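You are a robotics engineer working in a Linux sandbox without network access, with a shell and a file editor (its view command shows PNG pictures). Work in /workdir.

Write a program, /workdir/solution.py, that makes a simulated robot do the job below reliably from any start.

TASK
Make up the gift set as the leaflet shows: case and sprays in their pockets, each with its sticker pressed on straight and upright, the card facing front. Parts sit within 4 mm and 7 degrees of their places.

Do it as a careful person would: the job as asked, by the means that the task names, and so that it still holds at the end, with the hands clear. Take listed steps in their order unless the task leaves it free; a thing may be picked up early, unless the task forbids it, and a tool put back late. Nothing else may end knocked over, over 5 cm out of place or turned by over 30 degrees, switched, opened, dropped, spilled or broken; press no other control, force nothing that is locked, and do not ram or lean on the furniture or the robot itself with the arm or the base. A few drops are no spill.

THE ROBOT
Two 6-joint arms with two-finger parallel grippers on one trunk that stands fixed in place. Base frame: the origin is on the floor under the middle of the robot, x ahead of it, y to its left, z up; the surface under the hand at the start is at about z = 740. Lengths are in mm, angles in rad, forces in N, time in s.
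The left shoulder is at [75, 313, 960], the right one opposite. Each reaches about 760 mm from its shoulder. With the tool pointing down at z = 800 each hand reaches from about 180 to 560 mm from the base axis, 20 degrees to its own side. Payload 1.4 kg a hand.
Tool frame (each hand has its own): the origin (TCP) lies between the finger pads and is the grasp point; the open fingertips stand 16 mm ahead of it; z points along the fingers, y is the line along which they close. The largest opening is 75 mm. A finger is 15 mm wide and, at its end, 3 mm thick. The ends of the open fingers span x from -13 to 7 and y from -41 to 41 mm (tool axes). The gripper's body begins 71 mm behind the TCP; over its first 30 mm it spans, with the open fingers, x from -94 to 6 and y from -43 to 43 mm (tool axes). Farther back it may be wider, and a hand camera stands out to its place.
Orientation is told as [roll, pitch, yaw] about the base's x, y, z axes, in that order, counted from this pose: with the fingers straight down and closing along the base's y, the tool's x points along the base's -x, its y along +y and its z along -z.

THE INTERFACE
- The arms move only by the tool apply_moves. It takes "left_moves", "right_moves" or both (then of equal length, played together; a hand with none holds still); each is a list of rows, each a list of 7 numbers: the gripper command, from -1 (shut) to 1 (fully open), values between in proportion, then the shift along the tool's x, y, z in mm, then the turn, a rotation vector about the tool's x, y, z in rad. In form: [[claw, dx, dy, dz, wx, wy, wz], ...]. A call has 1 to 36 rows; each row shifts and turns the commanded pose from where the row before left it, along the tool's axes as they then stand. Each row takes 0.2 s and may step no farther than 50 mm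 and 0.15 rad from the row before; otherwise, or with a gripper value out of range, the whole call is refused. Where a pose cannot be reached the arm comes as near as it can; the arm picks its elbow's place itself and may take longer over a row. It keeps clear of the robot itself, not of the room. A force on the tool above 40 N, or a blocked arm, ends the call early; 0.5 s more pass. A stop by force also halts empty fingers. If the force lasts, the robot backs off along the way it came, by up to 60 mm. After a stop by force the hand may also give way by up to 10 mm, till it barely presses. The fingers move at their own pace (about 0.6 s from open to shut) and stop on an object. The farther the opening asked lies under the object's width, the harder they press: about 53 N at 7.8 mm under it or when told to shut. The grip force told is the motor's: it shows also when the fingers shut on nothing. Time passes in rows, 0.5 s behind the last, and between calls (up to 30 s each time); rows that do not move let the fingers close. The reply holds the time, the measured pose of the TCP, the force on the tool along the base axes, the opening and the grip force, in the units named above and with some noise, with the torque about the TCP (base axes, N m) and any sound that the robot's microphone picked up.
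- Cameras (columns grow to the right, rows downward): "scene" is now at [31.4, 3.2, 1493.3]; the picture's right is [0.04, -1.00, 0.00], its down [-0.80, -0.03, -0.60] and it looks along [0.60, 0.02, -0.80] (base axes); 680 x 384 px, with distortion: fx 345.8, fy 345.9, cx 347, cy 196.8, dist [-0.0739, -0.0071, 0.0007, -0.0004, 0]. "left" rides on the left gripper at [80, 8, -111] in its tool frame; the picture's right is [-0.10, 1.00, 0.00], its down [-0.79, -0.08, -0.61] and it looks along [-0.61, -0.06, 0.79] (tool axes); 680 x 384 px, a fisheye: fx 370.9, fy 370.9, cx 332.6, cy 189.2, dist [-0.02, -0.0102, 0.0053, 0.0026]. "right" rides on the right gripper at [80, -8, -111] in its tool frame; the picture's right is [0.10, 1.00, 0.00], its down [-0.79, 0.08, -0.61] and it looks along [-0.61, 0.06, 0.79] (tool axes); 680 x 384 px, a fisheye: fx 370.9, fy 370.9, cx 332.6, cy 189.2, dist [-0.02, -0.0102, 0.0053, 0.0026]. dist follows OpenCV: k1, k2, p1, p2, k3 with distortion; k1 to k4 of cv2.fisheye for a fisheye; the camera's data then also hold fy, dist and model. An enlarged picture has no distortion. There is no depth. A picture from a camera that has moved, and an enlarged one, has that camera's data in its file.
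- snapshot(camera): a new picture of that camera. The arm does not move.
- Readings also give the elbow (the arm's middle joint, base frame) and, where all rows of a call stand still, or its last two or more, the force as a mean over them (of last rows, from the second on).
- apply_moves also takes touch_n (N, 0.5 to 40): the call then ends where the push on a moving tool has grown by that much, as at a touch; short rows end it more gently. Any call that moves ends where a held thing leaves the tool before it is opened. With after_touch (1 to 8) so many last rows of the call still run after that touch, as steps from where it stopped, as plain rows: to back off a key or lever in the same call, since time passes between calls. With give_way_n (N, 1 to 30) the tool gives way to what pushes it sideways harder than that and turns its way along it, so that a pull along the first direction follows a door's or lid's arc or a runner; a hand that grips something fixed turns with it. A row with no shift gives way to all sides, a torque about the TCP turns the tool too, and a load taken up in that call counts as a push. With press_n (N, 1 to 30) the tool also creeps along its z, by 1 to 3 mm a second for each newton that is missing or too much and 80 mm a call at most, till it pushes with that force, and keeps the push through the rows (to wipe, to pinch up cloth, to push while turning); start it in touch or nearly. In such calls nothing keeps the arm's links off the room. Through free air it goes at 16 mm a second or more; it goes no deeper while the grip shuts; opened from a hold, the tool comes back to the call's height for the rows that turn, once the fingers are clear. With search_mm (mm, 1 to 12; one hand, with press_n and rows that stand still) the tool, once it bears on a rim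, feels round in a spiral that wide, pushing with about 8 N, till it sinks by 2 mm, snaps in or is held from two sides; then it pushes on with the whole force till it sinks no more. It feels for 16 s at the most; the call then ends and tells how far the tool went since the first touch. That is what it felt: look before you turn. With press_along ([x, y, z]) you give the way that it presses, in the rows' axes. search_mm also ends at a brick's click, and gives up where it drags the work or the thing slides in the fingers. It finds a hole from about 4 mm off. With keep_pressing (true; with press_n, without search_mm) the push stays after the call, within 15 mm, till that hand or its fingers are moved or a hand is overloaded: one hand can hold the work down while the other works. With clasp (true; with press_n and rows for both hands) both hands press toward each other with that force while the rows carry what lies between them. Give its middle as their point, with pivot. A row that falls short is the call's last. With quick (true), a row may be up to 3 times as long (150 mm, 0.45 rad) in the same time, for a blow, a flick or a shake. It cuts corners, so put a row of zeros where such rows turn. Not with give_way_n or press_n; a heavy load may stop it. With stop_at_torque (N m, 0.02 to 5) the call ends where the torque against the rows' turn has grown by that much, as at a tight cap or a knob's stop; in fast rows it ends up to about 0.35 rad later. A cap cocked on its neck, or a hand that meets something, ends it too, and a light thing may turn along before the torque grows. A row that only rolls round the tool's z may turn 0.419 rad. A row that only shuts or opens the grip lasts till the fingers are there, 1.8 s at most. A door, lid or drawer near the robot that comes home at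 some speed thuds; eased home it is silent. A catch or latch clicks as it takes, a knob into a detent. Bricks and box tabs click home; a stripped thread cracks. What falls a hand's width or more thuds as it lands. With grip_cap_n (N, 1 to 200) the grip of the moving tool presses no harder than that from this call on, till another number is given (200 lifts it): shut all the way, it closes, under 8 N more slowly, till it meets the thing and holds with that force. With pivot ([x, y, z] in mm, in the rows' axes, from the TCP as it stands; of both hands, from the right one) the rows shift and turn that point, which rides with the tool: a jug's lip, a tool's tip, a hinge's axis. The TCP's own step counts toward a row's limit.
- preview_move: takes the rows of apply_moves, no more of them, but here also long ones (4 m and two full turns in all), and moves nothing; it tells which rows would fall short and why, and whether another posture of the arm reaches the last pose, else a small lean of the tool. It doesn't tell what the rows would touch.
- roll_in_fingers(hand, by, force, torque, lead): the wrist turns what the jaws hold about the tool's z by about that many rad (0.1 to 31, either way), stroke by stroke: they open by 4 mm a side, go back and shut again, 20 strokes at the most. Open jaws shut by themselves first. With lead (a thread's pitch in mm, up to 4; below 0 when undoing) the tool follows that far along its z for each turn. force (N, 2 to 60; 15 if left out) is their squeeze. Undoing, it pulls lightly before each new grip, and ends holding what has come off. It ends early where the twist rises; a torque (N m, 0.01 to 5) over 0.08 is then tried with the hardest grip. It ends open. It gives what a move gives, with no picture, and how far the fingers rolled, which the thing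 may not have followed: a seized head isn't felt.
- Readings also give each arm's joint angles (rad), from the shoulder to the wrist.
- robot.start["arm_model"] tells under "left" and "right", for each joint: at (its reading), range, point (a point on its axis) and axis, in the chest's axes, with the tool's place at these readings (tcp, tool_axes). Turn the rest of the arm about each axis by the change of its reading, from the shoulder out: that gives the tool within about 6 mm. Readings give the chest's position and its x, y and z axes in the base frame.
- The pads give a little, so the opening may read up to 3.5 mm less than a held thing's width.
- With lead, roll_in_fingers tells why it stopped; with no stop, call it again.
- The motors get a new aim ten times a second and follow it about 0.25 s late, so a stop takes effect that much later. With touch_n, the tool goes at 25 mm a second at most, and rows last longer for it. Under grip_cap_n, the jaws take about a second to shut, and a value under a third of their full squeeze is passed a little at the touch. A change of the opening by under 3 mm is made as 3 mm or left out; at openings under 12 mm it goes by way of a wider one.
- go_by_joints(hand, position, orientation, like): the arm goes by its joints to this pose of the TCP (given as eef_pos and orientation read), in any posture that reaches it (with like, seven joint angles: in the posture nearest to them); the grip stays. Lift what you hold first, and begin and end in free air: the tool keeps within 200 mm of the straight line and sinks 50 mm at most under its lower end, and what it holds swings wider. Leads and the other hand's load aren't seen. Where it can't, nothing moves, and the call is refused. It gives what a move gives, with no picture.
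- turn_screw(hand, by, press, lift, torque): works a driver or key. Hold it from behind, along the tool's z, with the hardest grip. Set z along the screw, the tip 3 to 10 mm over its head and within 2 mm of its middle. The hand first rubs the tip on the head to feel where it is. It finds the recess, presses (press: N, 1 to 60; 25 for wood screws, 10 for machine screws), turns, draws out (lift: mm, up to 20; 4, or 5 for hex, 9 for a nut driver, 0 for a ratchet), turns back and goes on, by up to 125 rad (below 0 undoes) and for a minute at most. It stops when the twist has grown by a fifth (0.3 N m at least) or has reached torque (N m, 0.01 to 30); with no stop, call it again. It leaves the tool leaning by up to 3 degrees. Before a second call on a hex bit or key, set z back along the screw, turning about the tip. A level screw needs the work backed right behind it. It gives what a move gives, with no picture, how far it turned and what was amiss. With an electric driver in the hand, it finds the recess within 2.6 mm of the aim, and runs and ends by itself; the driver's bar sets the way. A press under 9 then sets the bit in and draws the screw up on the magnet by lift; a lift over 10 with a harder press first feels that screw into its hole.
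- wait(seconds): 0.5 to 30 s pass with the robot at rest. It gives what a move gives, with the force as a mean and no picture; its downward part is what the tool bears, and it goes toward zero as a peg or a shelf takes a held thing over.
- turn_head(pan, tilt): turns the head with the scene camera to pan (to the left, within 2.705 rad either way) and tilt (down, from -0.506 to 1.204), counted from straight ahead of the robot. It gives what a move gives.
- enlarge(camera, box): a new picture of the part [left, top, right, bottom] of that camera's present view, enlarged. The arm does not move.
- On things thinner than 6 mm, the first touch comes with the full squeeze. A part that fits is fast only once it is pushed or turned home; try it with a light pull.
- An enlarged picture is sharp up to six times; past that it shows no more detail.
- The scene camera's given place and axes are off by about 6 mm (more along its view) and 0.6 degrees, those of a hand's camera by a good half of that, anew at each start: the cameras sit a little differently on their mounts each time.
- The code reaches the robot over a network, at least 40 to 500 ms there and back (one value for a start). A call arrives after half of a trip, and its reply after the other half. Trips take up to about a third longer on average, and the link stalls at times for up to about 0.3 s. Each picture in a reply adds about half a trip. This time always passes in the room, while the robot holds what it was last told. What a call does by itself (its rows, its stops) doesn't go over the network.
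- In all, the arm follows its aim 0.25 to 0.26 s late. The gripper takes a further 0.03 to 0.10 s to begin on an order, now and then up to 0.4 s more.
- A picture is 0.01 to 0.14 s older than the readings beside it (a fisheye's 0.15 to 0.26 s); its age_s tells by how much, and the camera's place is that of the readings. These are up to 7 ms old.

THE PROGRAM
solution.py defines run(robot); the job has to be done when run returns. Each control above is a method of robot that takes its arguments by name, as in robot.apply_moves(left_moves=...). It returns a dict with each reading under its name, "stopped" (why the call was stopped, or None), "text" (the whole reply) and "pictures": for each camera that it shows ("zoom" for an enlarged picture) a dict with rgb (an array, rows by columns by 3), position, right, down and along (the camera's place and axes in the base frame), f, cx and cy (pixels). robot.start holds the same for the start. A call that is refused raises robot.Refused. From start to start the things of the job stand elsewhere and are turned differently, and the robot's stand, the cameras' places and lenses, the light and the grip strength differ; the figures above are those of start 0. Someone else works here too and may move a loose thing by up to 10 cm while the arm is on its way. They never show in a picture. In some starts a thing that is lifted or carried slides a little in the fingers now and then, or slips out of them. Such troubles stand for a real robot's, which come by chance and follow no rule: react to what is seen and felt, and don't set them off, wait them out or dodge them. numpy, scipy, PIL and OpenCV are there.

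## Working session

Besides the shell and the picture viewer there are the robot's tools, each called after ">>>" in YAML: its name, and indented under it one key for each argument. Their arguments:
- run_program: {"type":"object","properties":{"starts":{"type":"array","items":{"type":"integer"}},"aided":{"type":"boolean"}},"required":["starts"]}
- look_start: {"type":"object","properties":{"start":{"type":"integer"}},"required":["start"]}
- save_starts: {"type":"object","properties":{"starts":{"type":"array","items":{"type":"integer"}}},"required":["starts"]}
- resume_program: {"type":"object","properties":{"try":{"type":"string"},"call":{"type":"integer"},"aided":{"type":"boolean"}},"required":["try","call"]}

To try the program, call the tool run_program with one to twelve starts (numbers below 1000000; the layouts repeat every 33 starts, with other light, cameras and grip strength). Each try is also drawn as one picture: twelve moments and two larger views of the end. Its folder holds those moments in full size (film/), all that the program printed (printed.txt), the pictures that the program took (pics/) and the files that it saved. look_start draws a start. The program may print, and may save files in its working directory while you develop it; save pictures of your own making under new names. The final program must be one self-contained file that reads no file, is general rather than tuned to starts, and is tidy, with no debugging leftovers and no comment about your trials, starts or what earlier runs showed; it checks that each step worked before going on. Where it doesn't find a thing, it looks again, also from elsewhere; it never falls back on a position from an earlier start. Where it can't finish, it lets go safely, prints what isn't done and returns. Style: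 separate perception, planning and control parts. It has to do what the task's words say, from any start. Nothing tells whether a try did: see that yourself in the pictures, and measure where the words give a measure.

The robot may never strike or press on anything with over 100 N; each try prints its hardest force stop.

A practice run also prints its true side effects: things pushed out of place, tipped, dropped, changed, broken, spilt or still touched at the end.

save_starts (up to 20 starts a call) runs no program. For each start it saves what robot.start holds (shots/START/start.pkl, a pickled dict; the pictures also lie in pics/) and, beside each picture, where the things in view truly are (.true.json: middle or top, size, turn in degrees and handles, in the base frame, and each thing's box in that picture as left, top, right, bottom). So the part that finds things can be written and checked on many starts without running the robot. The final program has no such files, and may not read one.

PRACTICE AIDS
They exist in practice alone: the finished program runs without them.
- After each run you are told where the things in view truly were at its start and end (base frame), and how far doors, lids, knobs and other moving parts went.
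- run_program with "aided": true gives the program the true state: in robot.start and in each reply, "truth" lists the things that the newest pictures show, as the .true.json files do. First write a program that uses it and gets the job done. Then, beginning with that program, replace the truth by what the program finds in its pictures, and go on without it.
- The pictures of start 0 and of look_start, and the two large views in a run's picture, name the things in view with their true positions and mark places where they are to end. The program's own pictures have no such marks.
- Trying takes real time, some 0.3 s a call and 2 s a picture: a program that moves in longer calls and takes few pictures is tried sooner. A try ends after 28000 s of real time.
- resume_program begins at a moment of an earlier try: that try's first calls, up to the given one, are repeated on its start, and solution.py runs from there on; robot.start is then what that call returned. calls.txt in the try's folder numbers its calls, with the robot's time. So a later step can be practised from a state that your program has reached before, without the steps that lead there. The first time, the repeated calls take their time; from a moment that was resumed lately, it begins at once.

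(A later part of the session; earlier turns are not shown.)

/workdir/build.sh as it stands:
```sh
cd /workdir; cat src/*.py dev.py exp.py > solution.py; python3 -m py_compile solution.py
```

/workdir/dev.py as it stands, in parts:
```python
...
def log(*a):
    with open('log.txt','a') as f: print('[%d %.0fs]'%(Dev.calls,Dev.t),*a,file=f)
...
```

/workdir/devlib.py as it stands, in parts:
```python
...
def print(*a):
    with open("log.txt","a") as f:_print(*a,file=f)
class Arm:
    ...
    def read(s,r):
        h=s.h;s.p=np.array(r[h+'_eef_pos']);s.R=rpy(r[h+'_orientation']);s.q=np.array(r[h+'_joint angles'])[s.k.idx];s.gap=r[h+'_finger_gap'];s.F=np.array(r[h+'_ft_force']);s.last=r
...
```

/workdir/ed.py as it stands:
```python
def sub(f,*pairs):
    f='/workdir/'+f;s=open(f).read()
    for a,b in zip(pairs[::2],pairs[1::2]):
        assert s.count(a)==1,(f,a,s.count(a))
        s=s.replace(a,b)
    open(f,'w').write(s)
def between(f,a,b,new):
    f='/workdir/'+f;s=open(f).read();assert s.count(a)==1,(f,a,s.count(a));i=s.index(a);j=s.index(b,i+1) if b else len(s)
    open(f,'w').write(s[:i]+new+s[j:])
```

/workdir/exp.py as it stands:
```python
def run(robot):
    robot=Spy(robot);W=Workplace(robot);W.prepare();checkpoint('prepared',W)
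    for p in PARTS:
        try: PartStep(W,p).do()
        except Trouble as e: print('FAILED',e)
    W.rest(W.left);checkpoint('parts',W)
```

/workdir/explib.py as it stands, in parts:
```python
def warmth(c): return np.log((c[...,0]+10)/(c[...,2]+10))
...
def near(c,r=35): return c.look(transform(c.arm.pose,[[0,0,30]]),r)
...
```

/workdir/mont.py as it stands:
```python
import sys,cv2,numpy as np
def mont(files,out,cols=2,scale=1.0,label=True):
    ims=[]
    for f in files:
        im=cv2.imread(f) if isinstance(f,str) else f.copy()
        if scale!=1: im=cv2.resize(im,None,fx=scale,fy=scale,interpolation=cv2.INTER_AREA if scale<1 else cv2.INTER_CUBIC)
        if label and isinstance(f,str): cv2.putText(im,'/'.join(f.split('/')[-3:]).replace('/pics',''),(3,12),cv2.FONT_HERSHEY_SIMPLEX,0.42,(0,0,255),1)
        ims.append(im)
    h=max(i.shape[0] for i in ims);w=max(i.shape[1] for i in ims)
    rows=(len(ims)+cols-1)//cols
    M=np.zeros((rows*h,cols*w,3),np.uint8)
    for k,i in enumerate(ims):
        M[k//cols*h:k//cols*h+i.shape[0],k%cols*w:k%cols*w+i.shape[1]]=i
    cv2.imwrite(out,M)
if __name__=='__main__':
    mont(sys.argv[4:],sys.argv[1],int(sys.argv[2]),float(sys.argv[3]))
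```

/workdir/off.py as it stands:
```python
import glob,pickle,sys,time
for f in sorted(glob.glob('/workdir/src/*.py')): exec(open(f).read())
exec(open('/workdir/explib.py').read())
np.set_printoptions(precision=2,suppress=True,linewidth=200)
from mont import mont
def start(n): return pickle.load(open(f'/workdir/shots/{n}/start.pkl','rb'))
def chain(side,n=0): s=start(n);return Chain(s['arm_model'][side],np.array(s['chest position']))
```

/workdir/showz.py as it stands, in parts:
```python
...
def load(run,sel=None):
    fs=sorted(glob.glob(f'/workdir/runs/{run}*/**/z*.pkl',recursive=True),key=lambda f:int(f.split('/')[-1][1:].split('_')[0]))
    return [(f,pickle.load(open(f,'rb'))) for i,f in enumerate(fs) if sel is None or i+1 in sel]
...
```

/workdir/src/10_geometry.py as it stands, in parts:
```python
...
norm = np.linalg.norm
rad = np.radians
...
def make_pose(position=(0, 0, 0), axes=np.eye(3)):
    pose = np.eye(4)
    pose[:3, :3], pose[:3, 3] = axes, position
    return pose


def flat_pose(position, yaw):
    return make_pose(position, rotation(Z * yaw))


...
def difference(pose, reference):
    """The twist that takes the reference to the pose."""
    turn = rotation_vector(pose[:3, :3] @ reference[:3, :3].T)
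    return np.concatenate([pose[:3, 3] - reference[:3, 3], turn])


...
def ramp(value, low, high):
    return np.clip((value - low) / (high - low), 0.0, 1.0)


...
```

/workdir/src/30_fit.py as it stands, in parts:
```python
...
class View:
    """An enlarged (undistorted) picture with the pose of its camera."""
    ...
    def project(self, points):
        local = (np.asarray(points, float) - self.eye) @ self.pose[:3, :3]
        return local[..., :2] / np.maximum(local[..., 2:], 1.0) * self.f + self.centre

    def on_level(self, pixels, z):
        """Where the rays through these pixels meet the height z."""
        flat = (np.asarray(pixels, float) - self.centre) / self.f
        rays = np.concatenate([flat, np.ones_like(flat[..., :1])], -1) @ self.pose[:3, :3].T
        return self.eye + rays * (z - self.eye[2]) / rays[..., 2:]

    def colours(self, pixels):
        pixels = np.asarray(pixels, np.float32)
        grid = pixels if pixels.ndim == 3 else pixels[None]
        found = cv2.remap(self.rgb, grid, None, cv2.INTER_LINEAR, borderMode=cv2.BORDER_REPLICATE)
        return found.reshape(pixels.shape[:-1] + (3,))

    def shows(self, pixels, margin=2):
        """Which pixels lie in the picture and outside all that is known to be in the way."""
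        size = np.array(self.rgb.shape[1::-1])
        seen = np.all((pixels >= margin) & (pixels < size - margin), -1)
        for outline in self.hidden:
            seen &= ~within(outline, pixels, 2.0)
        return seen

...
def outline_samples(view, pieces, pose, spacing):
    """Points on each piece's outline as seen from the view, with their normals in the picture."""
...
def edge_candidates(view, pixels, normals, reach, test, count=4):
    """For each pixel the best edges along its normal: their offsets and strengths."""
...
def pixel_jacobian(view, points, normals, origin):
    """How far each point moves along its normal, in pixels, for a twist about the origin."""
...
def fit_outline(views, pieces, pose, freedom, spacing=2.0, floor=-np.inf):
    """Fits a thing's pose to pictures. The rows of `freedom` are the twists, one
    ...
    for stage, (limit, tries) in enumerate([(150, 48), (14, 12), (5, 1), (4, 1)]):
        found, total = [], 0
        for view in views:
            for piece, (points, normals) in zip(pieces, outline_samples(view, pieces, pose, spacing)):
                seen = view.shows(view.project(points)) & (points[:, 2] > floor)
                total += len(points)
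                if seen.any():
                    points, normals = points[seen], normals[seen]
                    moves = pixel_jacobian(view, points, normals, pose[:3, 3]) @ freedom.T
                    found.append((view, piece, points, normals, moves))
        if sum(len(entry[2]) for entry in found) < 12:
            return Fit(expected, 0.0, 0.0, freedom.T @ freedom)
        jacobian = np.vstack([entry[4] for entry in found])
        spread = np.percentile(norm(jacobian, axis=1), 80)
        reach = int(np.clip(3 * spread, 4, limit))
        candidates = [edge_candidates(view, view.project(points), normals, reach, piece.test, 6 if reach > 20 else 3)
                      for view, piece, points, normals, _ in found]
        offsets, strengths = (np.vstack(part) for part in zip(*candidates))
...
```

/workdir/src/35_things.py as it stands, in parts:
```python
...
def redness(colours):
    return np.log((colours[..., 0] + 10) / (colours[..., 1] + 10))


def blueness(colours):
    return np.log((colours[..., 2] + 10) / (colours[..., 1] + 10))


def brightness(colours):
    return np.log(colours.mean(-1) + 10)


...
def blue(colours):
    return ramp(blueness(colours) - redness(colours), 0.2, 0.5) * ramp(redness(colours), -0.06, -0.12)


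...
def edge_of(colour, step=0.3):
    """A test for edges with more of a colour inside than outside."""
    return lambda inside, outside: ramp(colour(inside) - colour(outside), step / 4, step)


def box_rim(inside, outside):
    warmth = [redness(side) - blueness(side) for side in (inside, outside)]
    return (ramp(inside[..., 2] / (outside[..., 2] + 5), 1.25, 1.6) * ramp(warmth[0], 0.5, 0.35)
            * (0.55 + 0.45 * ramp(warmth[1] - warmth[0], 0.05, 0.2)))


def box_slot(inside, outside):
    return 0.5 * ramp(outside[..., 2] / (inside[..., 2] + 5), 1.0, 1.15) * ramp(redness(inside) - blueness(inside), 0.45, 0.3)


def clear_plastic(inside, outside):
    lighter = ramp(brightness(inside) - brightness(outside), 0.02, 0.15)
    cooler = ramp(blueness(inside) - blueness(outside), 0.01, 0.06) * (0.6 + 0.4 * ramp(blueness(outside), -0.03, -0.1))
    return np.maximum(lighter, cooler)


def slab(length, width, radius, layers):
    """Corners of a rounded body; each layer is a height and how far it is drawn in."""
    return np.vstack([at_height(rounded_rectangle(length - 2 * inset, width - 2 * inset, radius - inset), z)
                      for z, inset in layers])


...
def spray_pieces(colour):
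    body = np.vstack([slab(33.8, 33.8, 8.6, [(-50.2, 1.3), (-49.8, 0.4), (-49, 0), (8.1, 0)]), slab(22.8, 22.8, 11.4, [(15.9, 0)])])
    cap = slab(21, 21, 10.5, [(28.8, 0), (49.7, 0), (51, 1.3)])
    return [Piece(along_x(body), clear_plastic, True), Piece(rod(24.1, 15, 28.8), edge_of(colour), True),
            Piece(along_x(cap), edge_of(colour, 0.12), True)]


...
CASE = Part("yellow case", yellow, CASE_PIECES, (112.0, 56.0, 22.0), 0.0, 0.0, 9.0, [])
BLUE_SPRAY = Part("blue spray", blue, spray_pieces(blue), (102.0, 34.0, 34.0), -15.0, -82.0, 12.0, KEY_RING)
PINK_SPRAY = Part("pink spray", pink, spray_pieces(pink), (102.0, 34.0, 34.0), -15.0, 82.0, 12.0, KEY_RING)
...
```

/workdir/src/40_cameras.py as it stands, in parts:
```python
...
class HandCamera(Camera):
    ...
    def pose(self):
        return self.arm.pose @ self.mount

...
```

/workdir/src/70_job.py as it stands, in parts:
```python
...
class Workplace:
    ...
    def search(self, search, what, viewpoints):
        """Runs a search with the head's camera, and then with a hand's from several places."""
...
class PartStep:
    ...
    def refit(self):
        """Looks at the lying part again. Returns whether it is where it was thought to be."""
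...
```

View /workdir/pics/a.png

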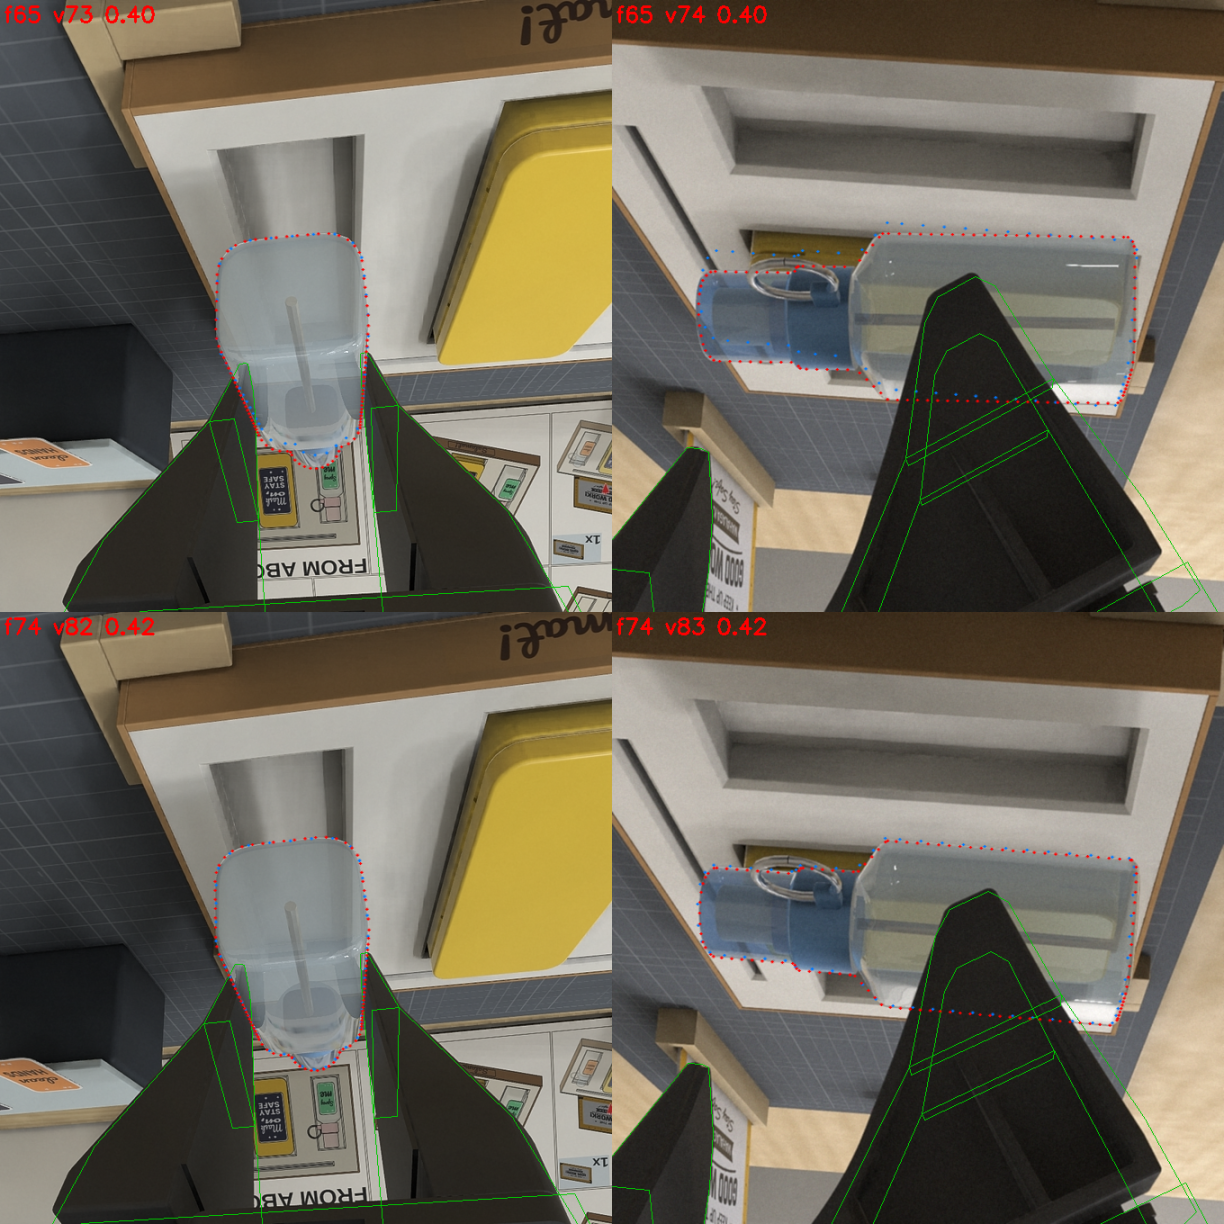

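```bash
cd /workdir && cat data.py | head -40; cat > refit.py <<'EOF'
# refit.py: re-runs saved fits with the present source
import sys,glob,pickle,re
import numpy as np
for f in sorted(glob.glob('/workdir/src/*.py')): exec(open(f).read())
np.set_printoptions(precision=1,suppress=True,linewidth=200)
def rundir(r): return sorted(glob.glob(f'/workdir/runs/{r}*'))[0]
def lview(run,n,pose=None,hid=None):
    d=pickle.load(open(f'{run}/v{n:03d}.pkl','rb'));d['rgb']=cv2.imread(f'{run}/v{n:03d}.png')[...,::-1]
    v=View(d,d['pose'] if pose is None else pose,d['gains']);v.raw=np.ascontiguousarray(d['rgb'][...,::-1]);v.truth=d['truth'];v.n=n;v.hidden=hid or [];return v
def lfit(run,k):
    d=pickle.load(open(f'{run}/f{k:03d}.pkl','rb'));d['V']=[lview(run,*v) for v in d['views']];return d
def fits(run,pat):
    return [int(m.group(1)) for m in (re.search(r' fit (\d+) (%s) '%pat,l) for l in open(run+'/log.txt')) if m]
def tp(v,name):
    t=[x for k,x in v.truth.items() if name in k]
    if not t: return None
    t=t[0];return flat_pose(t['centre'],rad(t['yaw']+90))@make_pose([0,7.5*('spray' in t['name']),0])
def tw(e): return '%s %s'%(e[:3].round(1),np.degrees(e[3:]).round(1))
EOF
cat > t20.py <<'EOF'
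exec(open('/workdir/refit.py').read())
for r in ('026_start0','026_start5'):
    run=rundir(r)
    for k in fits(run,'look_at_load|fit_part'):
        d=lfit(run,k)
        cands=[CASE] if len(d['pieces'])==1 else [BLUE_SPRAY,PINK_SPRAY]
        F,p=max(((fit_outline(d['V'],p.pieces,d['pose'],d['freedom'],d['spacing'],d['floor']),p) for p in cands),key=lambda a:a[0].support)
        print(r[-1],k,p.name[:4],len(d['V']),'%.2f>%.2f'%(d['fit'][1],F.support),tw(difference(F.pose,d['fit'][0])),end=' | ' if k%2 else '\n')
EOF
python - <<'EOF'
import sys;sys.path.insert(0,'/workdir')
from ed import *
sub('src/30_fit.py',
'''                    moves = pixel_jacobian(view, points, normals, pose[:3, 3]) @ freedom.T
                    found.append((view, piece, points, normals, moves))''',
'''                    normals = normals * view.grain(points)
                    moves = pixel_jacobian(view, points, normals, pose[:3, 3]) @ freedom.T
                    found.append((view, piece, points, normals, moves / view.grain(points) ** 2))''',
'''    def on_level(self''','''    def grain(self, points):
        """The pixels that a step of the search for edges takes: one, or more where things are near."""
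        return max(1.0, 0.28 * self.f / norm(points.mean(0) - self.eye))

    def on_level(self''')
EOF
python t20.py 2>&1 | cut -c1-170
```

```text
from off import *
import showf
STARTS=[0,1,2,3,5,6,9,10,14,16,18,19]
def lv(run,n):
    d=pickle.load(open(f'{run}/v{n:03d}.pkl','rb'));d['rgb']=cv2.imread(f'{run}/v{n:03d}.png')[...,::-1]
    v=View(d,d['pose']);v.raw=np.ascontiguousarray(d['rgb'][...,::-1]);v.truth=d['truth'];v.n=n;v.d=d;return v
def ds(s,n): return lv(f'/workdir/runs/024_start{s}',n)
def tp(v,name):
    t=[x for k,x in v.truth.items() if name in k][0]
    return flat_pose(t['centre'],rad(t['yaw']+90))@make_pose([0,7.5*('spray' in t['name']),0])
def boxpose(v): return make_pose([500,265+tp(v,'navy')[1,3],772])
def camfree(v,o,s,a): return [np.r_[e*s,0,0,0] for e in np.eye(3)]+[turn_about(e*a,v.eye,o) for e in np.eye(3)]
draw=lambda v,P,T,col=(0,0,255),im=None,sp=2.5: showf.draw(v,P,T,col,im,sp)
_W={}
def white(s,n):
    if (s,n) not in _W:
        v=ds(s,n);B=boxpose(v);fix=np.eye(4)
        if n==4: F=fit_outline([v],BOX,B,camfree(v,B[:3,3],8,.012));fix=B@inverse(F.pose);v.pose=fix@v.pose
        P=np.array([[x,y,0] for x in range(-60,40,5) for y in(-47,47)]);w=np.median(v.colours(v.project(transform(B,P))),0)
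        _W[s,n]=(w.mean()/w,fix)
    return _W[s,n]
def db(s,n):
    v=ds(s,n);g,fix=white(s,4 if n<8 else 9 if n<14 else 15);v.rgb=v.rgb*np.float32(g);v.pose=fix@v.pose
    if n>=8:
        c=pickle.load(open(f'/workdir/runs/024_start{s}/f00{1 if n<14 else 2}.pkl','rb'));mount=inverse(c['fit'][0])@c['views'][0][1]
        for b in gripper_bodies(75): v.hide(transform(v.pose@inverse(mount),b))
    return v
def free(sx,sy,sz,a,b,c): return np.diag([sx,sy,sz,rad(a),rad(b),rad(c)])
def tw(e): return '%s %sdeg'%(e[:3].round(1),np.degrees(e[3:]).round(1))
0 4 yell 1 0.76>0.76 [0. 0. 0.] [0. 0. 0.]
0 5 blue 1 0.95>0.95 [0. 0. 0.] [0. 0. 0.] | 0 6 pink 1 0.94>0.94 [0. 0. 0.] [0. 0. 0.]
0 19 yell 1 0.96>0.97 [-0. -0.  0.] [-0.1  0.   0. ] | 0 20 yell 1 0.96>0.98 [-0.  0.  0.] [-0.  0.  0.]
0 21 yell 1 0.98>0.99 [-0.  0. -0.] [0. 0. 0.] | 0 23 yell 2 0.67>0.67 [ 0. -0. -0.] [-0. -0.  0.] | 0 25 yell 2 0.66>0.66 [-0. -0.  0.] [0. 0. 0.] | 0 27 yell 2 0.75>0.7
0 29 blue 1 0.88>0.88 [ 0.1 -0.1 -0.2] [-0.1  0.   0. ] | 0 30 blue 1 0.79>0.82 [-0.1  0.   0.3] [ 0.2  0.5 -0. ]
0 31 blue 1 0.90>0.91 [0.  0.  0.4] [ 0.5 -0.4 -0.2] | 0 32 blue 1 0.91>0.91 [0.1 0.  0.5] [ 0.5 -0.5 -0.1]
0 33 blue 1 0.89>0.93 [0.1 0.  0.1] [ 0.2 -0.  -0. ] | 0 34 blue 1 0.80>0.79 [0. 0. 0.] [ 0.1 -0.  -0. ]
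0 35 blue 1 0.76>0.89 [ 0.6 -0.1 -0. ] [ 0.  -0.3 -0.7] | 0 36 pink 1 0.67>0.78 [ 0.3 -0.4  2.2] [ 2.7 -1.7 -0.6]
0 38 blue 2 0.41>0.46 [ 0.  -0.2  0.1] [ 0.2 -0.1 -0.2]
0 39 blue 2 0.43>0.46 [-0.  -0.2  0.2] [ 0.3 -0.2 -0.3] | 0 40 blue 1 0.96>0.96 [0. 0. 0.] [0. 0. 0.]
0 43 blue 1 0.84>0.82 [-0.   0.1  0. ] [0.3 0.2 0.1] | 0 44 blue 1 0.76>0.88 [ 0.5  0.  -0.1] [ 0.1 -0.3 -0.6]
0 45 pink 1 0.68>0.73 [-0.2 -0.1  2.2] [ 2.6 -1.5  0.1] | 0 47 blue 2 0.44>0.45 [ 0.  -0.1  0. ] [-0.2 -0.  -0.1] | 0 48 blue 2 0.44>0.46 [ 0.  -0.1 -0. ] [-0.1  0.1 -0.1
0 49 blue 1 0.97>0.97 [0. 0. 0.] [0. 0. 0.] | 0 52 blue 1 0.83>0.83 [-0.1  0.1 -0.1] [0.1 0.4 0.2]
0 53 blue 1 0.75>0.88 [ 0.6 -0.2 -0.6] [-0.8  0.1 -0.8] | 0 54 pink 1 0.75>0.75 [ 0.1 -0.1 -0. ] [-0.2 -0.1 -0.2]
0 56 blue 2 0.45>0.48 [-0. -0.  0.] [ 0.2 -0.  -0. ]
0 57 blue 2 0.45>0.47 [-0.  -0.1  0.1] [ 0.2 -0.1 -0.1] | 0 58 blue 1 0.94>0.94 [0. 0. 0.] [0. 0. 0.]
0 61 blue 1 0.83>0.83 [ 0.1  0.  -0. ] [ 0.  -0.1 -0.1] | 0 62 blue 1 0.75>0.88 [ 0.4 -0.1  0.1] [ 0.1 -0.4 -0.5]
0 63 pink 1 0.68>0.77 [ 0.1 -0.2  2.1] [ 2.6 -1.7 -0.3] | 0 65 blue 2 0.40>0.46 [ 0.1  0.5 -0.1] [-0.3  0.3  0.7] | 0 66 blue 2 0.44>0.43 [ 0.   0.5 -0.1] [-0.4  0.3  0.6
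0 67 blue 1 0.97>0.97 [0. 0. 0.] [0. 0. 0.] | 0 70 blue 1 0.83>0.82 [-0.  0.  0.] [0.2 0.1 0. ]
0 71 blue 1 0.75>0.85 [ 0.5 -0.  -0. ] [ 0.1 -0.3 -0.6] | 0 72 pink 1 0.79>0.78 [ 0.2 -0.1 -0.1] [-0.1  0.  -0.2]
0 74 blue 2 0.42>0.44 [-0.   0.1  0. ] [ 0.2 -0.   0.1]
0 75 blue 2 0.42>0.46 [-0.1  0.   0. ] [ 0.2 -0.  -0. ] | 0 76 blue 1 0.97>0.97 [0. 0. 0.] [0. 0. 0.]
0 79 blue 1 0.82>0.85 [-0.  0.  0.] [0.1 0.1 0. ] | 0 80 blue 1 0.78>0.85 [ 0.5  0.  -0.1] [ 0.1 -0.2 -0.5]
0 81 pink 1 0.78>0.76 [ 0.1 -0.1 -0. ] [-0.1  0.  -0.1] | 0 83 blue 2 0.40>0.44 [-0.1  0.   0.2] [-0.2  0.3  0.2] | 0 84 blue 2 0.39>0.43 [-0.4  0.  -0.2] [0.2 1.4 0.2]
0 85 blue 1 0.95>0.95 [0. 0. 0.] [0. 0. 0.] | 0 88 blue 1 0.82>0.82 [-0.   0.1 -0. ] [0.1 0.1 0.1]
0 89 blue 1 0.78>0.89 [ 0.4 -0.4  0.3] [ 0.1 -0.2 -0.7] | 0 90 pink 1 0.71>0.74 [ 0.1 -0.1  0.2] [ 0.4 -0.2 -0.1]
0 92 blue 2 0.41>0.44 [-0.   0.   0.1] [-0.5  0.  -0. ]
0 93 blue 2 0.41>0.43 [0.  0.1 0. ] [-0.3  0.   0.1] | 0 94 pink 1 0.92>0.97 [ 0.4 -0.1 -0.6] [ 0.8 -0.5  0.1]
0 95 pink 1 0.91>0.97 [ 0.1 -0.  -0.1] [ 0.3 -0.1 -0. ] | 0 96 pink 1 0.90>0.87 [ 0.   0.  -0.1] [-0.1 -0.  -0. ]
0 98 pink 2 0.69>0.74 [-0.   0.  -0.1] [0.1 0.1 0. ]
0 100 pink 2 0.73>0.78 [ 0. -0. -0.] [0.  0.1 0. ]
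0 102 pink 2 0.81>0.83 [-0.2  0.   0. ] [-0.  -0.1 -0. ]
5 4 yell 1 0.81>0.81 [0. 0. 0.] [0. 0. 0.]
5 5 blue 1 0.96>0.96 [0. 0. 0.] [0. 0. 0.] | 5 6 pink 1 0.93>0.93 [0. 0. 0.] [0. 0. 0.]
5 19 yell 1 0.98>1.00 [ 0.  0. -0.] [-0.  0.  0.] | 5 20 yell 1 0.19>0.22 [ 2.2 -0.6 -1. ] [ 0.3 -1.7  1.4]
5 21 yell 1 0.91>1.00 [-0.  0.  0.] [0.1 0.  0. ] | 5 22 yell 1 0.97>0.97 [ 0.1  0.  -0. ] [ 0.1 -0.  -0. ]
5 23 yell 1 0.96>0.96 [0. 0. 0.] [0. 0. 0.] | 5 24 yell 1 0.89>0.95 [-0. -0.  0.] [-0.  0. -0.]
5 26 yell 2 0.59>0.63 [-0.1  0.  -0.1] [-0.3 -0.1  0.1]
5 28 yell 2 0.62>0.65 [-0.  0. -0.] [-0. -0.  0.]
5 30 yell 2 0.77>0.79 [-0.1  0.  -0.1] [ 0.  -0.2  0. ]
5 31 pink 1 0.77>0.88 [ 2.3 -0.3 -0. ] [ 0.  -1.7 -0.4] | 5 32 blue 1 0.85>0.90 [ 0.6 -0.2 -0.3] [ 0.3 -0.  -0.3]
5 33 blue 1 0.64>0.76 [ 0.3 -0.1 -2.4] [-0.1  3.3 -0.1] | 5 35 blue 2 0.40>0.43 [-0.  0.  0.] [0. 0. 0.] | 5 36 blue 2 0.41>0.46 [-0.   0.1  0. ] [0.1 0.  0. ]
5 37 blue 1 0.94>0.94 [0. 0. 0.] [0. 0. 0.] | 5 40 pink 1 0.76>0.90 [ 2.  -0.2  0.1] [ 0.1 -1.6 -0.4]
5 41 pink 1 0.85>0.90 [ 0.7 -0.3 -0.4] [ 0.3  0.1 -0.3] | 5 42 blue 1 0.62>0.77 [-0.1  1.3 -2.4] [0.1 3.5 1.7]
5 44 blue 2 0.46>0.46 [-0. -0.  0.] [ 0.   0.  -0.1]
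5 45 blue 2 0.46>0.47 [-0.  0.  0.] [ 0.4  0.1 -0.1] | 5 46 blue 1 0.95>0.95 [0. 0. 0.] [0. 0. 0.]
5 49 pink 1 0.80>0.89 [ 1.3 -0.3 -0.5] [ 0.2 -0.2 -0.4] | 5 50 blue 1 0.81>0.92 [-0.1  0.1  0.1] [-0.   0.   0.1]
5 51 blue 1 0.61>0.80 [-0.7  0.4 -2.2] [-0.4  3.6  0.6] | 5 53 blue 2 0.45>0.47 [0.  0.1 0.1] [-0.7  0.3  0.2] | 5 54 blue 2 0.45>0.46 [0.  0.1 0.1] [-0.6  0.3  0.1]
5 55 blue 1 0.94>0.94 [0. 0. 0.] [0. 0. 0.] | 5 58 blue 1 0.74>0.84 [ 1.2 -0.4 -0.3] [-0.2 -0.2 -0.4]
5 59 blue 1 0.87>0.92 [ 0.7 -0.3 -0.3] [ 0.2 -0.  -0.3] | 5 60 blue 1 0.59>0.82 [-0.3 -0.2 -1. ] [ 0.2  1.8 -0.2]
5 62 blue 2 0.47>0.51 [-0.1  0.   0.1] [ 0.   0.1 -0. ]
5 63 blue 2 0.46>0.54 [-0.1 -0.   0.1] [ 0.  0. -0.] | 5 64 blue 1 0.95>0.95 [0. 0. 0.] [0. 0. 0.]
5 67 blue 1 0.82>0.89 [ 0.7 -0.4 -1.1] [-0.2  1.1 -0.4] | 5 68 blue 1 0.82>0.92 [ 0.7 -0.2 -0.4] [ 0.1  0.1 -0.2]
5 69 blue 1 0.62>0.81 [-0.1 -0.2  0.1] [-0.2  0.1 -0.2] | 5 71 blue 2 0.44>0.48 [0.  0.2 0. ] [-0.1  0.2  0.1] | 5 72 blue 2 0.44>0.47 [-0.   0.2  0.1] [-0.3  0.2 -0. ]
5 73 blue 1 0.94>0.94 [0. 0. 0.] [0. 0. 0.] | 5 76 blue 1 0.76>0.87 [ 1.8 -0.4 -0. ] [ 0.1 -1.2 -0.4]
5 77 pink 1 0.87>0.91 [ 0.8 -0.4 -0.4] [ 0.2 -0.  -0.4] | 5 78 blue 1 0.59>0.85 [-0.  -1.  -1.8] [-0.2  2.7 -1.2]
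5 80 blue 2 0.45>0.49 [0.  0.1 0. ] [-0.   0.1  0.1]
5 81 blue 2 0.45>0.49 [-0.   0.1  0. ] [-0.4  0.1  0. ] | 5 82 blue 1 0.93>0.93 [0. 0. 0.] [0. 0. 0.]
5 85 pink 1 0.78>0.84 [ 2.3 -0.3 -0.1] [ 0.3 -1.3 -0.2] | 5 86 blue 1 0.87>0.90 [ 0.8 -0.3 -0.6] [-0.1  0.3 -0.3]
5 87 blue 1 0.64>0.80 [-0.1 -0.3 -0. ] [-0.   0.3 -0.4] | 5 89 blue 2 0.43>0.47 [-0.  -0.2  0. ] [-0.4 -0.1  0.1] | 5 90 blue 2 0.44>0.46 [-0. -0.  0.] [-0.3 -0.   0.1]
5 91 blue 1 0.92>0.92 [0. 0. 0.] [0. 0. 0.] | 5 94 pink 1 0.60>0.89 [3.8 0.2 1. ] [-0.1  0.2  0.4]
5 95 blue 1 0.77>0.92 [0.2 0.2 0.1] [ 0.1 -0.2  0.3] | 5 96 blue 1 0.63>0.74 [-0.3 -0.4 -0. ] [ 0.1  0.4 -0.4]
5 98 blue 2 0.42>0.48 [ 0.   0.2 -0. ] [-0.9  0.2  0.3]
5 99 blue 2 0.43>0.48 [-0.1 -0.   0.1] [-1.1  0.2 -0. ] | 5 100 pink 1 0.60>0.65 [-0.   0.  -0.1] [ 0.   0.1 -0.1]
5 101 pink 1 0.77>0.79 [0.1 0.  0. ] [-0.1  0.1 -0.1] | 5 102 pink 1 0.81>0.82 [-0.2  0.1 -0.3] [-0.   0.5  0.2]
5 104 pink 2 0.69>0.68 [ 0.1 -0.   0. ] [ 0.2 -0.  -0. ]
5 106 pink 2 0.65>0.72 [-0. -0.  0.] [ 0.  -0.1  0. ]
5 108 pink 2 0.78>0.83 [0.1 0.  0. ] [ 0.  -0.1  0. ]
```

```bash
cd /workdir && cat >> refit.py <<'EOF'
from mont import mont
def hitsim(v,pieces,pose,sp=2.,floor=-np.inf):
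    im=v.raw.copy()
    for pc,(P,N) in zip(pieces,outline_samples(v,pieces,pose,sp)):
        s=v.shows(v.project(P))&(P[:,2]>floor)
        if not s.any(): continue
        P,N=P[s],N[s];N=N*v.grain(P);U=v.project(P);o,st=edge_candidates(v,U,N,4,pc.test,3)
        for u,n,oo,ss in zip(U,N,o,st):
            h=(ss*np.exp(-.5*oo**2)).max()
            cv2.circle(im,tuple(int(x) for x in u*8),14,(0,255,0) if h>.25 else (0,0,255) if ss.max()<.25 else (255,0,255),-1,cv2.LINE_AA,3)
    return im
EOF
cat > t21.py <<'EOF'
exec(open('/workdir/refit.py').read())
run=rundir('026_start0');d=lfit(run,74);F=fit_outline(d['V'],BLUE_SPRAY.pieces,d['pose'],d['freedom'])
mont([hitsim(v,BLUE_SPRAY.pieces,F.pose) for v in d['V']],'pics/a.png',2,1.)
for v in d['V']:
  for pc,(P,N) in zip(BLUE_SPRAY.pieces,outline_samples(v,BLUE_SPRAY.pieces,F.pose,14.)):
    U=v.project(P);s=v.shows(U)
    for u,n in zip(U[s],N[s]): print(u.round(),v.colours((u-4*n)[None])[0].round(),v.colours((u+4*n)[None])[0].round(),end=' | ')
    print()
EOF
python t21.py
```

```text
[408. 371.] [146. 152. 156.] [179. 179. 179.] | [402. 451.] [106. 107. 105.] [49. 53. 58.] | [397. 474.] [113. 115. 111.] [134. 132. 128.] | [304. 490.] [146. 149. 151.] [144. 141. 138.] | [284. 467.] [162. 164. 165.] [73. 75. 79.] | [250. 396.] [128. 133. 135.] [94. 84. 68.] | [239. 351.] [124. 131. 133.] [91. 71. 50.] | [239. 294.] [112. 119. 125.] [130. 130. 126.] | [282. 258.] [119. 124. 129.] [106. 105. 102.] | [347. 251.] [122. 129. 133.] [141. 141. 141.] | [398. 273.] [139. 146. 151.] [180. 181. 181.] | [407. 329.] [137. 144. 149.] [178. 178. 179.] | 

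[374. 497.] [117. 126. 138.] [162. 160. 158.] | [340. 507.] [140. 146. 157.] [130. 126. 118.] | 
[581. 314.] [125. 130. 131.] [161. 157. 147.] | [576. 379.] [134. 143. 147.] [155. 142. 120.] | [568. 430.] [134. 141. 146.] [180. 169. 150.] | [562. 452.] [203. 209. 215.] [ 99.  99. 104.] | [326. 440.] [188. 195. 198.] [202. 202. 203.] | [276. 411.] [95. 94. 95.] [91. 89. 86.] | [287. 272.] [138. 142. 143.] [56. 50. 27.] | [333. 256.] [131. 139. 144.] [157. 157. 157.] | [399. 261.] [134. 140. 146.] [157. 156. 156.] | [465. 266.] [134. 142. 148.] [156. 156. 156.] | [532. 272.] [135. 142. 149.] [164. 167. 167.] | [582. 282.] [123. 129. 133.] [179. 177. 177.] | 
[213. 399.] [112. 143. 182.] [201. 202. 203.] | [225. 285.] [ 90. 101. 115.] [119. 116. 113.] | 
[138. 385.] [136. 148. 164.] [202. 201. 204.] | [101. 365.] [ 94. 117. 150.] [157. 145. 132.] | [100. 304.] [ 69.  86. 109.] [157. 159. 160.] | [131. 285.] [103. 117. 139.] [146. 147. 146.] | [195. 290.] [ 97. 108. 120.] [83. 75. 48.] | 
```

View /workdir/pics/a.png

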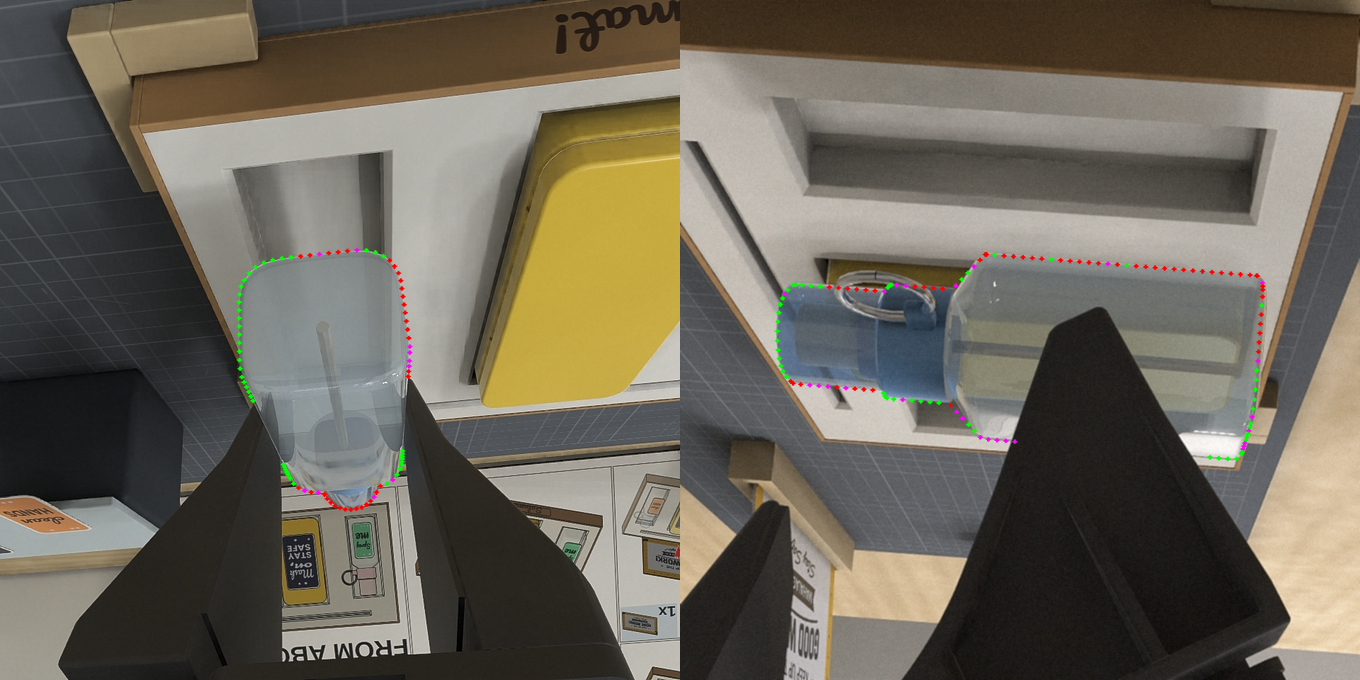

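```bash
cd /workdir && python - <<'EOF'
from ed import *
between('src/35_things.py','def clear_plastic','def slab','''def clear_plastic(inside, outside):
    lighter = ramp(brightness(inside) - brightness(outside), 0.02, 0.15)
    cooler = ramp(coolness(inside) - coolness(outside), 0.005, 0.045) * ramp(coolness(inside), 0.0, 0.03)
    return np.maximum(lighter, 0.8 * cooler)


def tinted_plastic(colour):
    return lambda inside, outside: np.maximum(edge_of(colour, 0.12)(inside, outside), 0.7 * clear_plastic(inside, outside))


''')
sub('src/35_things.py','def brightness','''def coolness(colours):
    return blueness(colours) - redness(colours)


def brightness''','ramp(blueness(colours) - redness(colours), 0.2, 0.5)','ramp(coolness(colours), 0.2, 0.5)',
'edge_of(colour, 0.12), True)]','tinted_plastic(colour), True)]',
'''    warmth = [redness(side) - blueness(side) for side in (inside, outside)]
    return (ramp(inside[..., 2] / (outside[..., 2] + 5), 1.25, 1.6) * ramp(warmth[0], 0.5, 0.35)
            * (0.55 + 0.45 * ramp(warmth[1] - warmth[0], 0.05, 0.2)))''',
'''    return (ramp(inside[..., 2] / (outside[..., 2] + 5), 1.25, 1.6) * ramp(coolness(inside), -0.5, -0.35)
            * (0.55 + 0.45 * ramp(coolness(inside) - coolness(outside), 0.05, 0.2)))''',
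'ramp(redness(inside) - blueness(inside), 0.45, 0.3)','ramp(coolness(inside), -0.45, -0.3)')
EOF
cat > t20.py <<'EOF'
exec(open('/workdir/refit.py').read())
for r in ('026_start0','026_start5'):
    run=rundir(r)
    for k in fits(run,'look_at_load|fit_part'):
        d=lfit(run,k)
        if len(d['V'])<2 or len(d['pieces'])==1: continue
        p=PINK_SPRAY if d['pose'][1,3]>0 else BLUE_SPRAY
        F=fit_outline(d['V'],p.pieces,d['pose'],d['freedom'],d['spacing'],d['floor'])
        print(r[-1],k,p.name[:4],'%.2f>%.2f'%(d['fit'][1],F.support),end=' | ')
EOF
python t20.py 2>&1 ; echo; cat t16.py; python t16.py 2>&1 | tail -30 | cut -c1-200
```

```text
0 38 blue 0.41>0.82 | 0 39 blue 0.43>0.82 | 0 47 blue 0.44>0.78 | 0 48 blue 0.44>0.77 | 0 56 blue 0.45>0.85 | 0 57 blue 0.45>0.85 | 0 65 blue 0.40>0.80 | 0 66 blue 0.44>0.79 | 0 74 blue 0.42>0.83 | 0 75 blue 0.42>0.82 | 0 83 blue 0.40>0.83 | 0 84 blue 0.39>0.80 | 0 92 blue 0.41>0.76 | 0 93 blue 0.41>0.77 | 0 98 pink 0.69>0.80 | 0 100 pink 0.73>0.85 | 0 102 pink 0.81>0.92 | 5 35 blue 0.40>0.83 | 5 36 blue 0.41>0.83 | 5 44 blue 0.46>0.79 | 5 45 blue 0.46>0.80 | 5 53 blue 0.45>0.78 | 5 54 blue 0.45>0.80 | 5 62 blue 0.47>0.80 | 5 63 blue 0.46>0.83 | 5 71 blue 0.44>0.72 | 5 72 blue 0.44>0.73 | 5 80 blue 0.45>0.67 | 5 81 blue 0.45>0.69 | 5 89 blue 0.43>0.67 | 5 90 blue 0.44>0.68 | 5 98 blue 0.42>0.67 | 5 99 blue 0.43>0.67 | 5 104 pink 0.69>0.74 | 5 106 pink 0.65>0.80 | 5 108 pink 0.78>0.91 | 
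from data import *
class FakeHead(Camera):
    def __init__(s,n): s.n=n;s.pose=ds(n,3).pose
    def look(s,pts,m):
        best=None
        for k in(4,5,6,7,3):
            v=ds(s.n,k);v.pose=s.pose
            if s.gains is not None: v.rgb*=np.float32(s.gains)
            u=v.project(pts)
            if k==3 or (m>0 and v.shows(u,-60).all() and v.shows(u.mean(0),30)): return v
for s in STARTS:
    t=time.time();H=FakeHead(s);S=Scene(H);ok=S.find_box();v=ds(s,7);rel=S.box@inverse(boxpose(v));print(s,ok,tw(difference(S.box,boxpose(v))))
    for p,n in zip(PARTS,('case','blue','pink')):
        ok=S.search_part(p,H);e=difference(S.places[p.name],rel@tp(v,n)) if ok else None
        if not ok or norm(e[:3])>1.5 or norm(e[3:])>.025: print('  ',n,ok and tw(e))
    for p in STICKERS:
        ok=S.search_sticker(p,H);e=difference(S.places[p.name],rel@tp(v,p.name)) if ok else None
        if not ok or norm(e[:3])>1.5 or norm(e[3:])>.025: print('  ',p.name,ok and tw(e))
    ok=S.search_card(H);print('   card',ok and tw(difference(inverse(rel)@S.card,make_pose([630,285+boxpose(v)[1,3],750]))),'%.1fs'%(time.time()-t))
   pink [ 3.4  2.7 -3.4] [-0.1 -1.5 -0.3]deg
   card [-1.6 -0.5 -0.1] [-0.2 -2.2 -0.2]deg 6.0s
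3 True [ 2.4 -0.   0. ] [0.  0.  0.1]deg
   pink [-0.7  0.   1.6] [-0.9  0.1  0.1]deg
   card [-1.8 -0.6 -0.2] [-0.3 -2.2 -0.3]deg 5.9s
5 True [11.   6.6  0. ] [0.  0.  0.3]deg
   pink [ 1.1  2.5 -1.2] [-0.  0. -0.]deg
   card [-1.1  0.  -0. ] [ 0.  -2.4 -0.1]deg 5.9s
6 True [-9.9 -2.7  0. ] [ 0.   0.  -0.2]deg
   pink [-0.9 -0.   2.1] [-1.   0.6  0.3]deg
   card [-0.9 -0.1 -0.1] [-0.1 -2.6 -0.1]deg 5.1s
9 True [8.7 2.4 0. ] [0.  0.  0.3]deg
   card [-2.  -0.6 -0.3] [-0.4 -2.  -0.4]deg 5.3s
10 True [16.3 -7.9  0. ] [ 0.   0.  -0.2]deg
   pink [-1.4 -0.4  2.4] [-0.5  0.2  0.6]deg
   card [-1.5 -0.6 -0.1] [-0.3 -2.2 -0.3]deg 5.2s
14 True [-6.6  2.2  0. ] [ 0.  0. -0.]deg
   blue [-1.2  0.1  1.2] [0.1 0.1 0.2]deg
   pink [ 1.1  1.6 -0.1] [-0.3 -0.7 -0.9]deg
   card [-1.5 -0.4 -0. ] [-0.1 -2.4 -0.2]deg 5.2s
16 True [ 7.7 -8.9  0. ] [ 0.   0.  -0.5]deg
   pink [-1.4 -0.3  3.3] [-1.1  0.8  0.4]deg
   card [-1.1 -0.1 -0.1] [-0.1 -2.4 -0.1]deg 5.5s
18 True [-0.6 -4.8  0. ] [0.  0.  0.1]deg
   pink [ 2.   1.3 -1.3] [-0.2 -0.7  0.3]deg
   card [-1.5 -0.3 -0.1] [-0.2 -2.4 -0.2]deg 5.3s
19 True [-0.1  4.1  0. ] [0.  0.  0.2]deg
   blue [-1.5 -0.   1.5] [0.2 0.3 0.2]deg
   pink [ 2.   2.2 -1.7] [0.3 0.5 1.1]deg
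   card [-1.6 -0.6 -0.1] [-0.1 -2.3 -0.2]deg 4.8s
```

```bash
cd /workdir && sh build.sh
```

```text
(no output)
```

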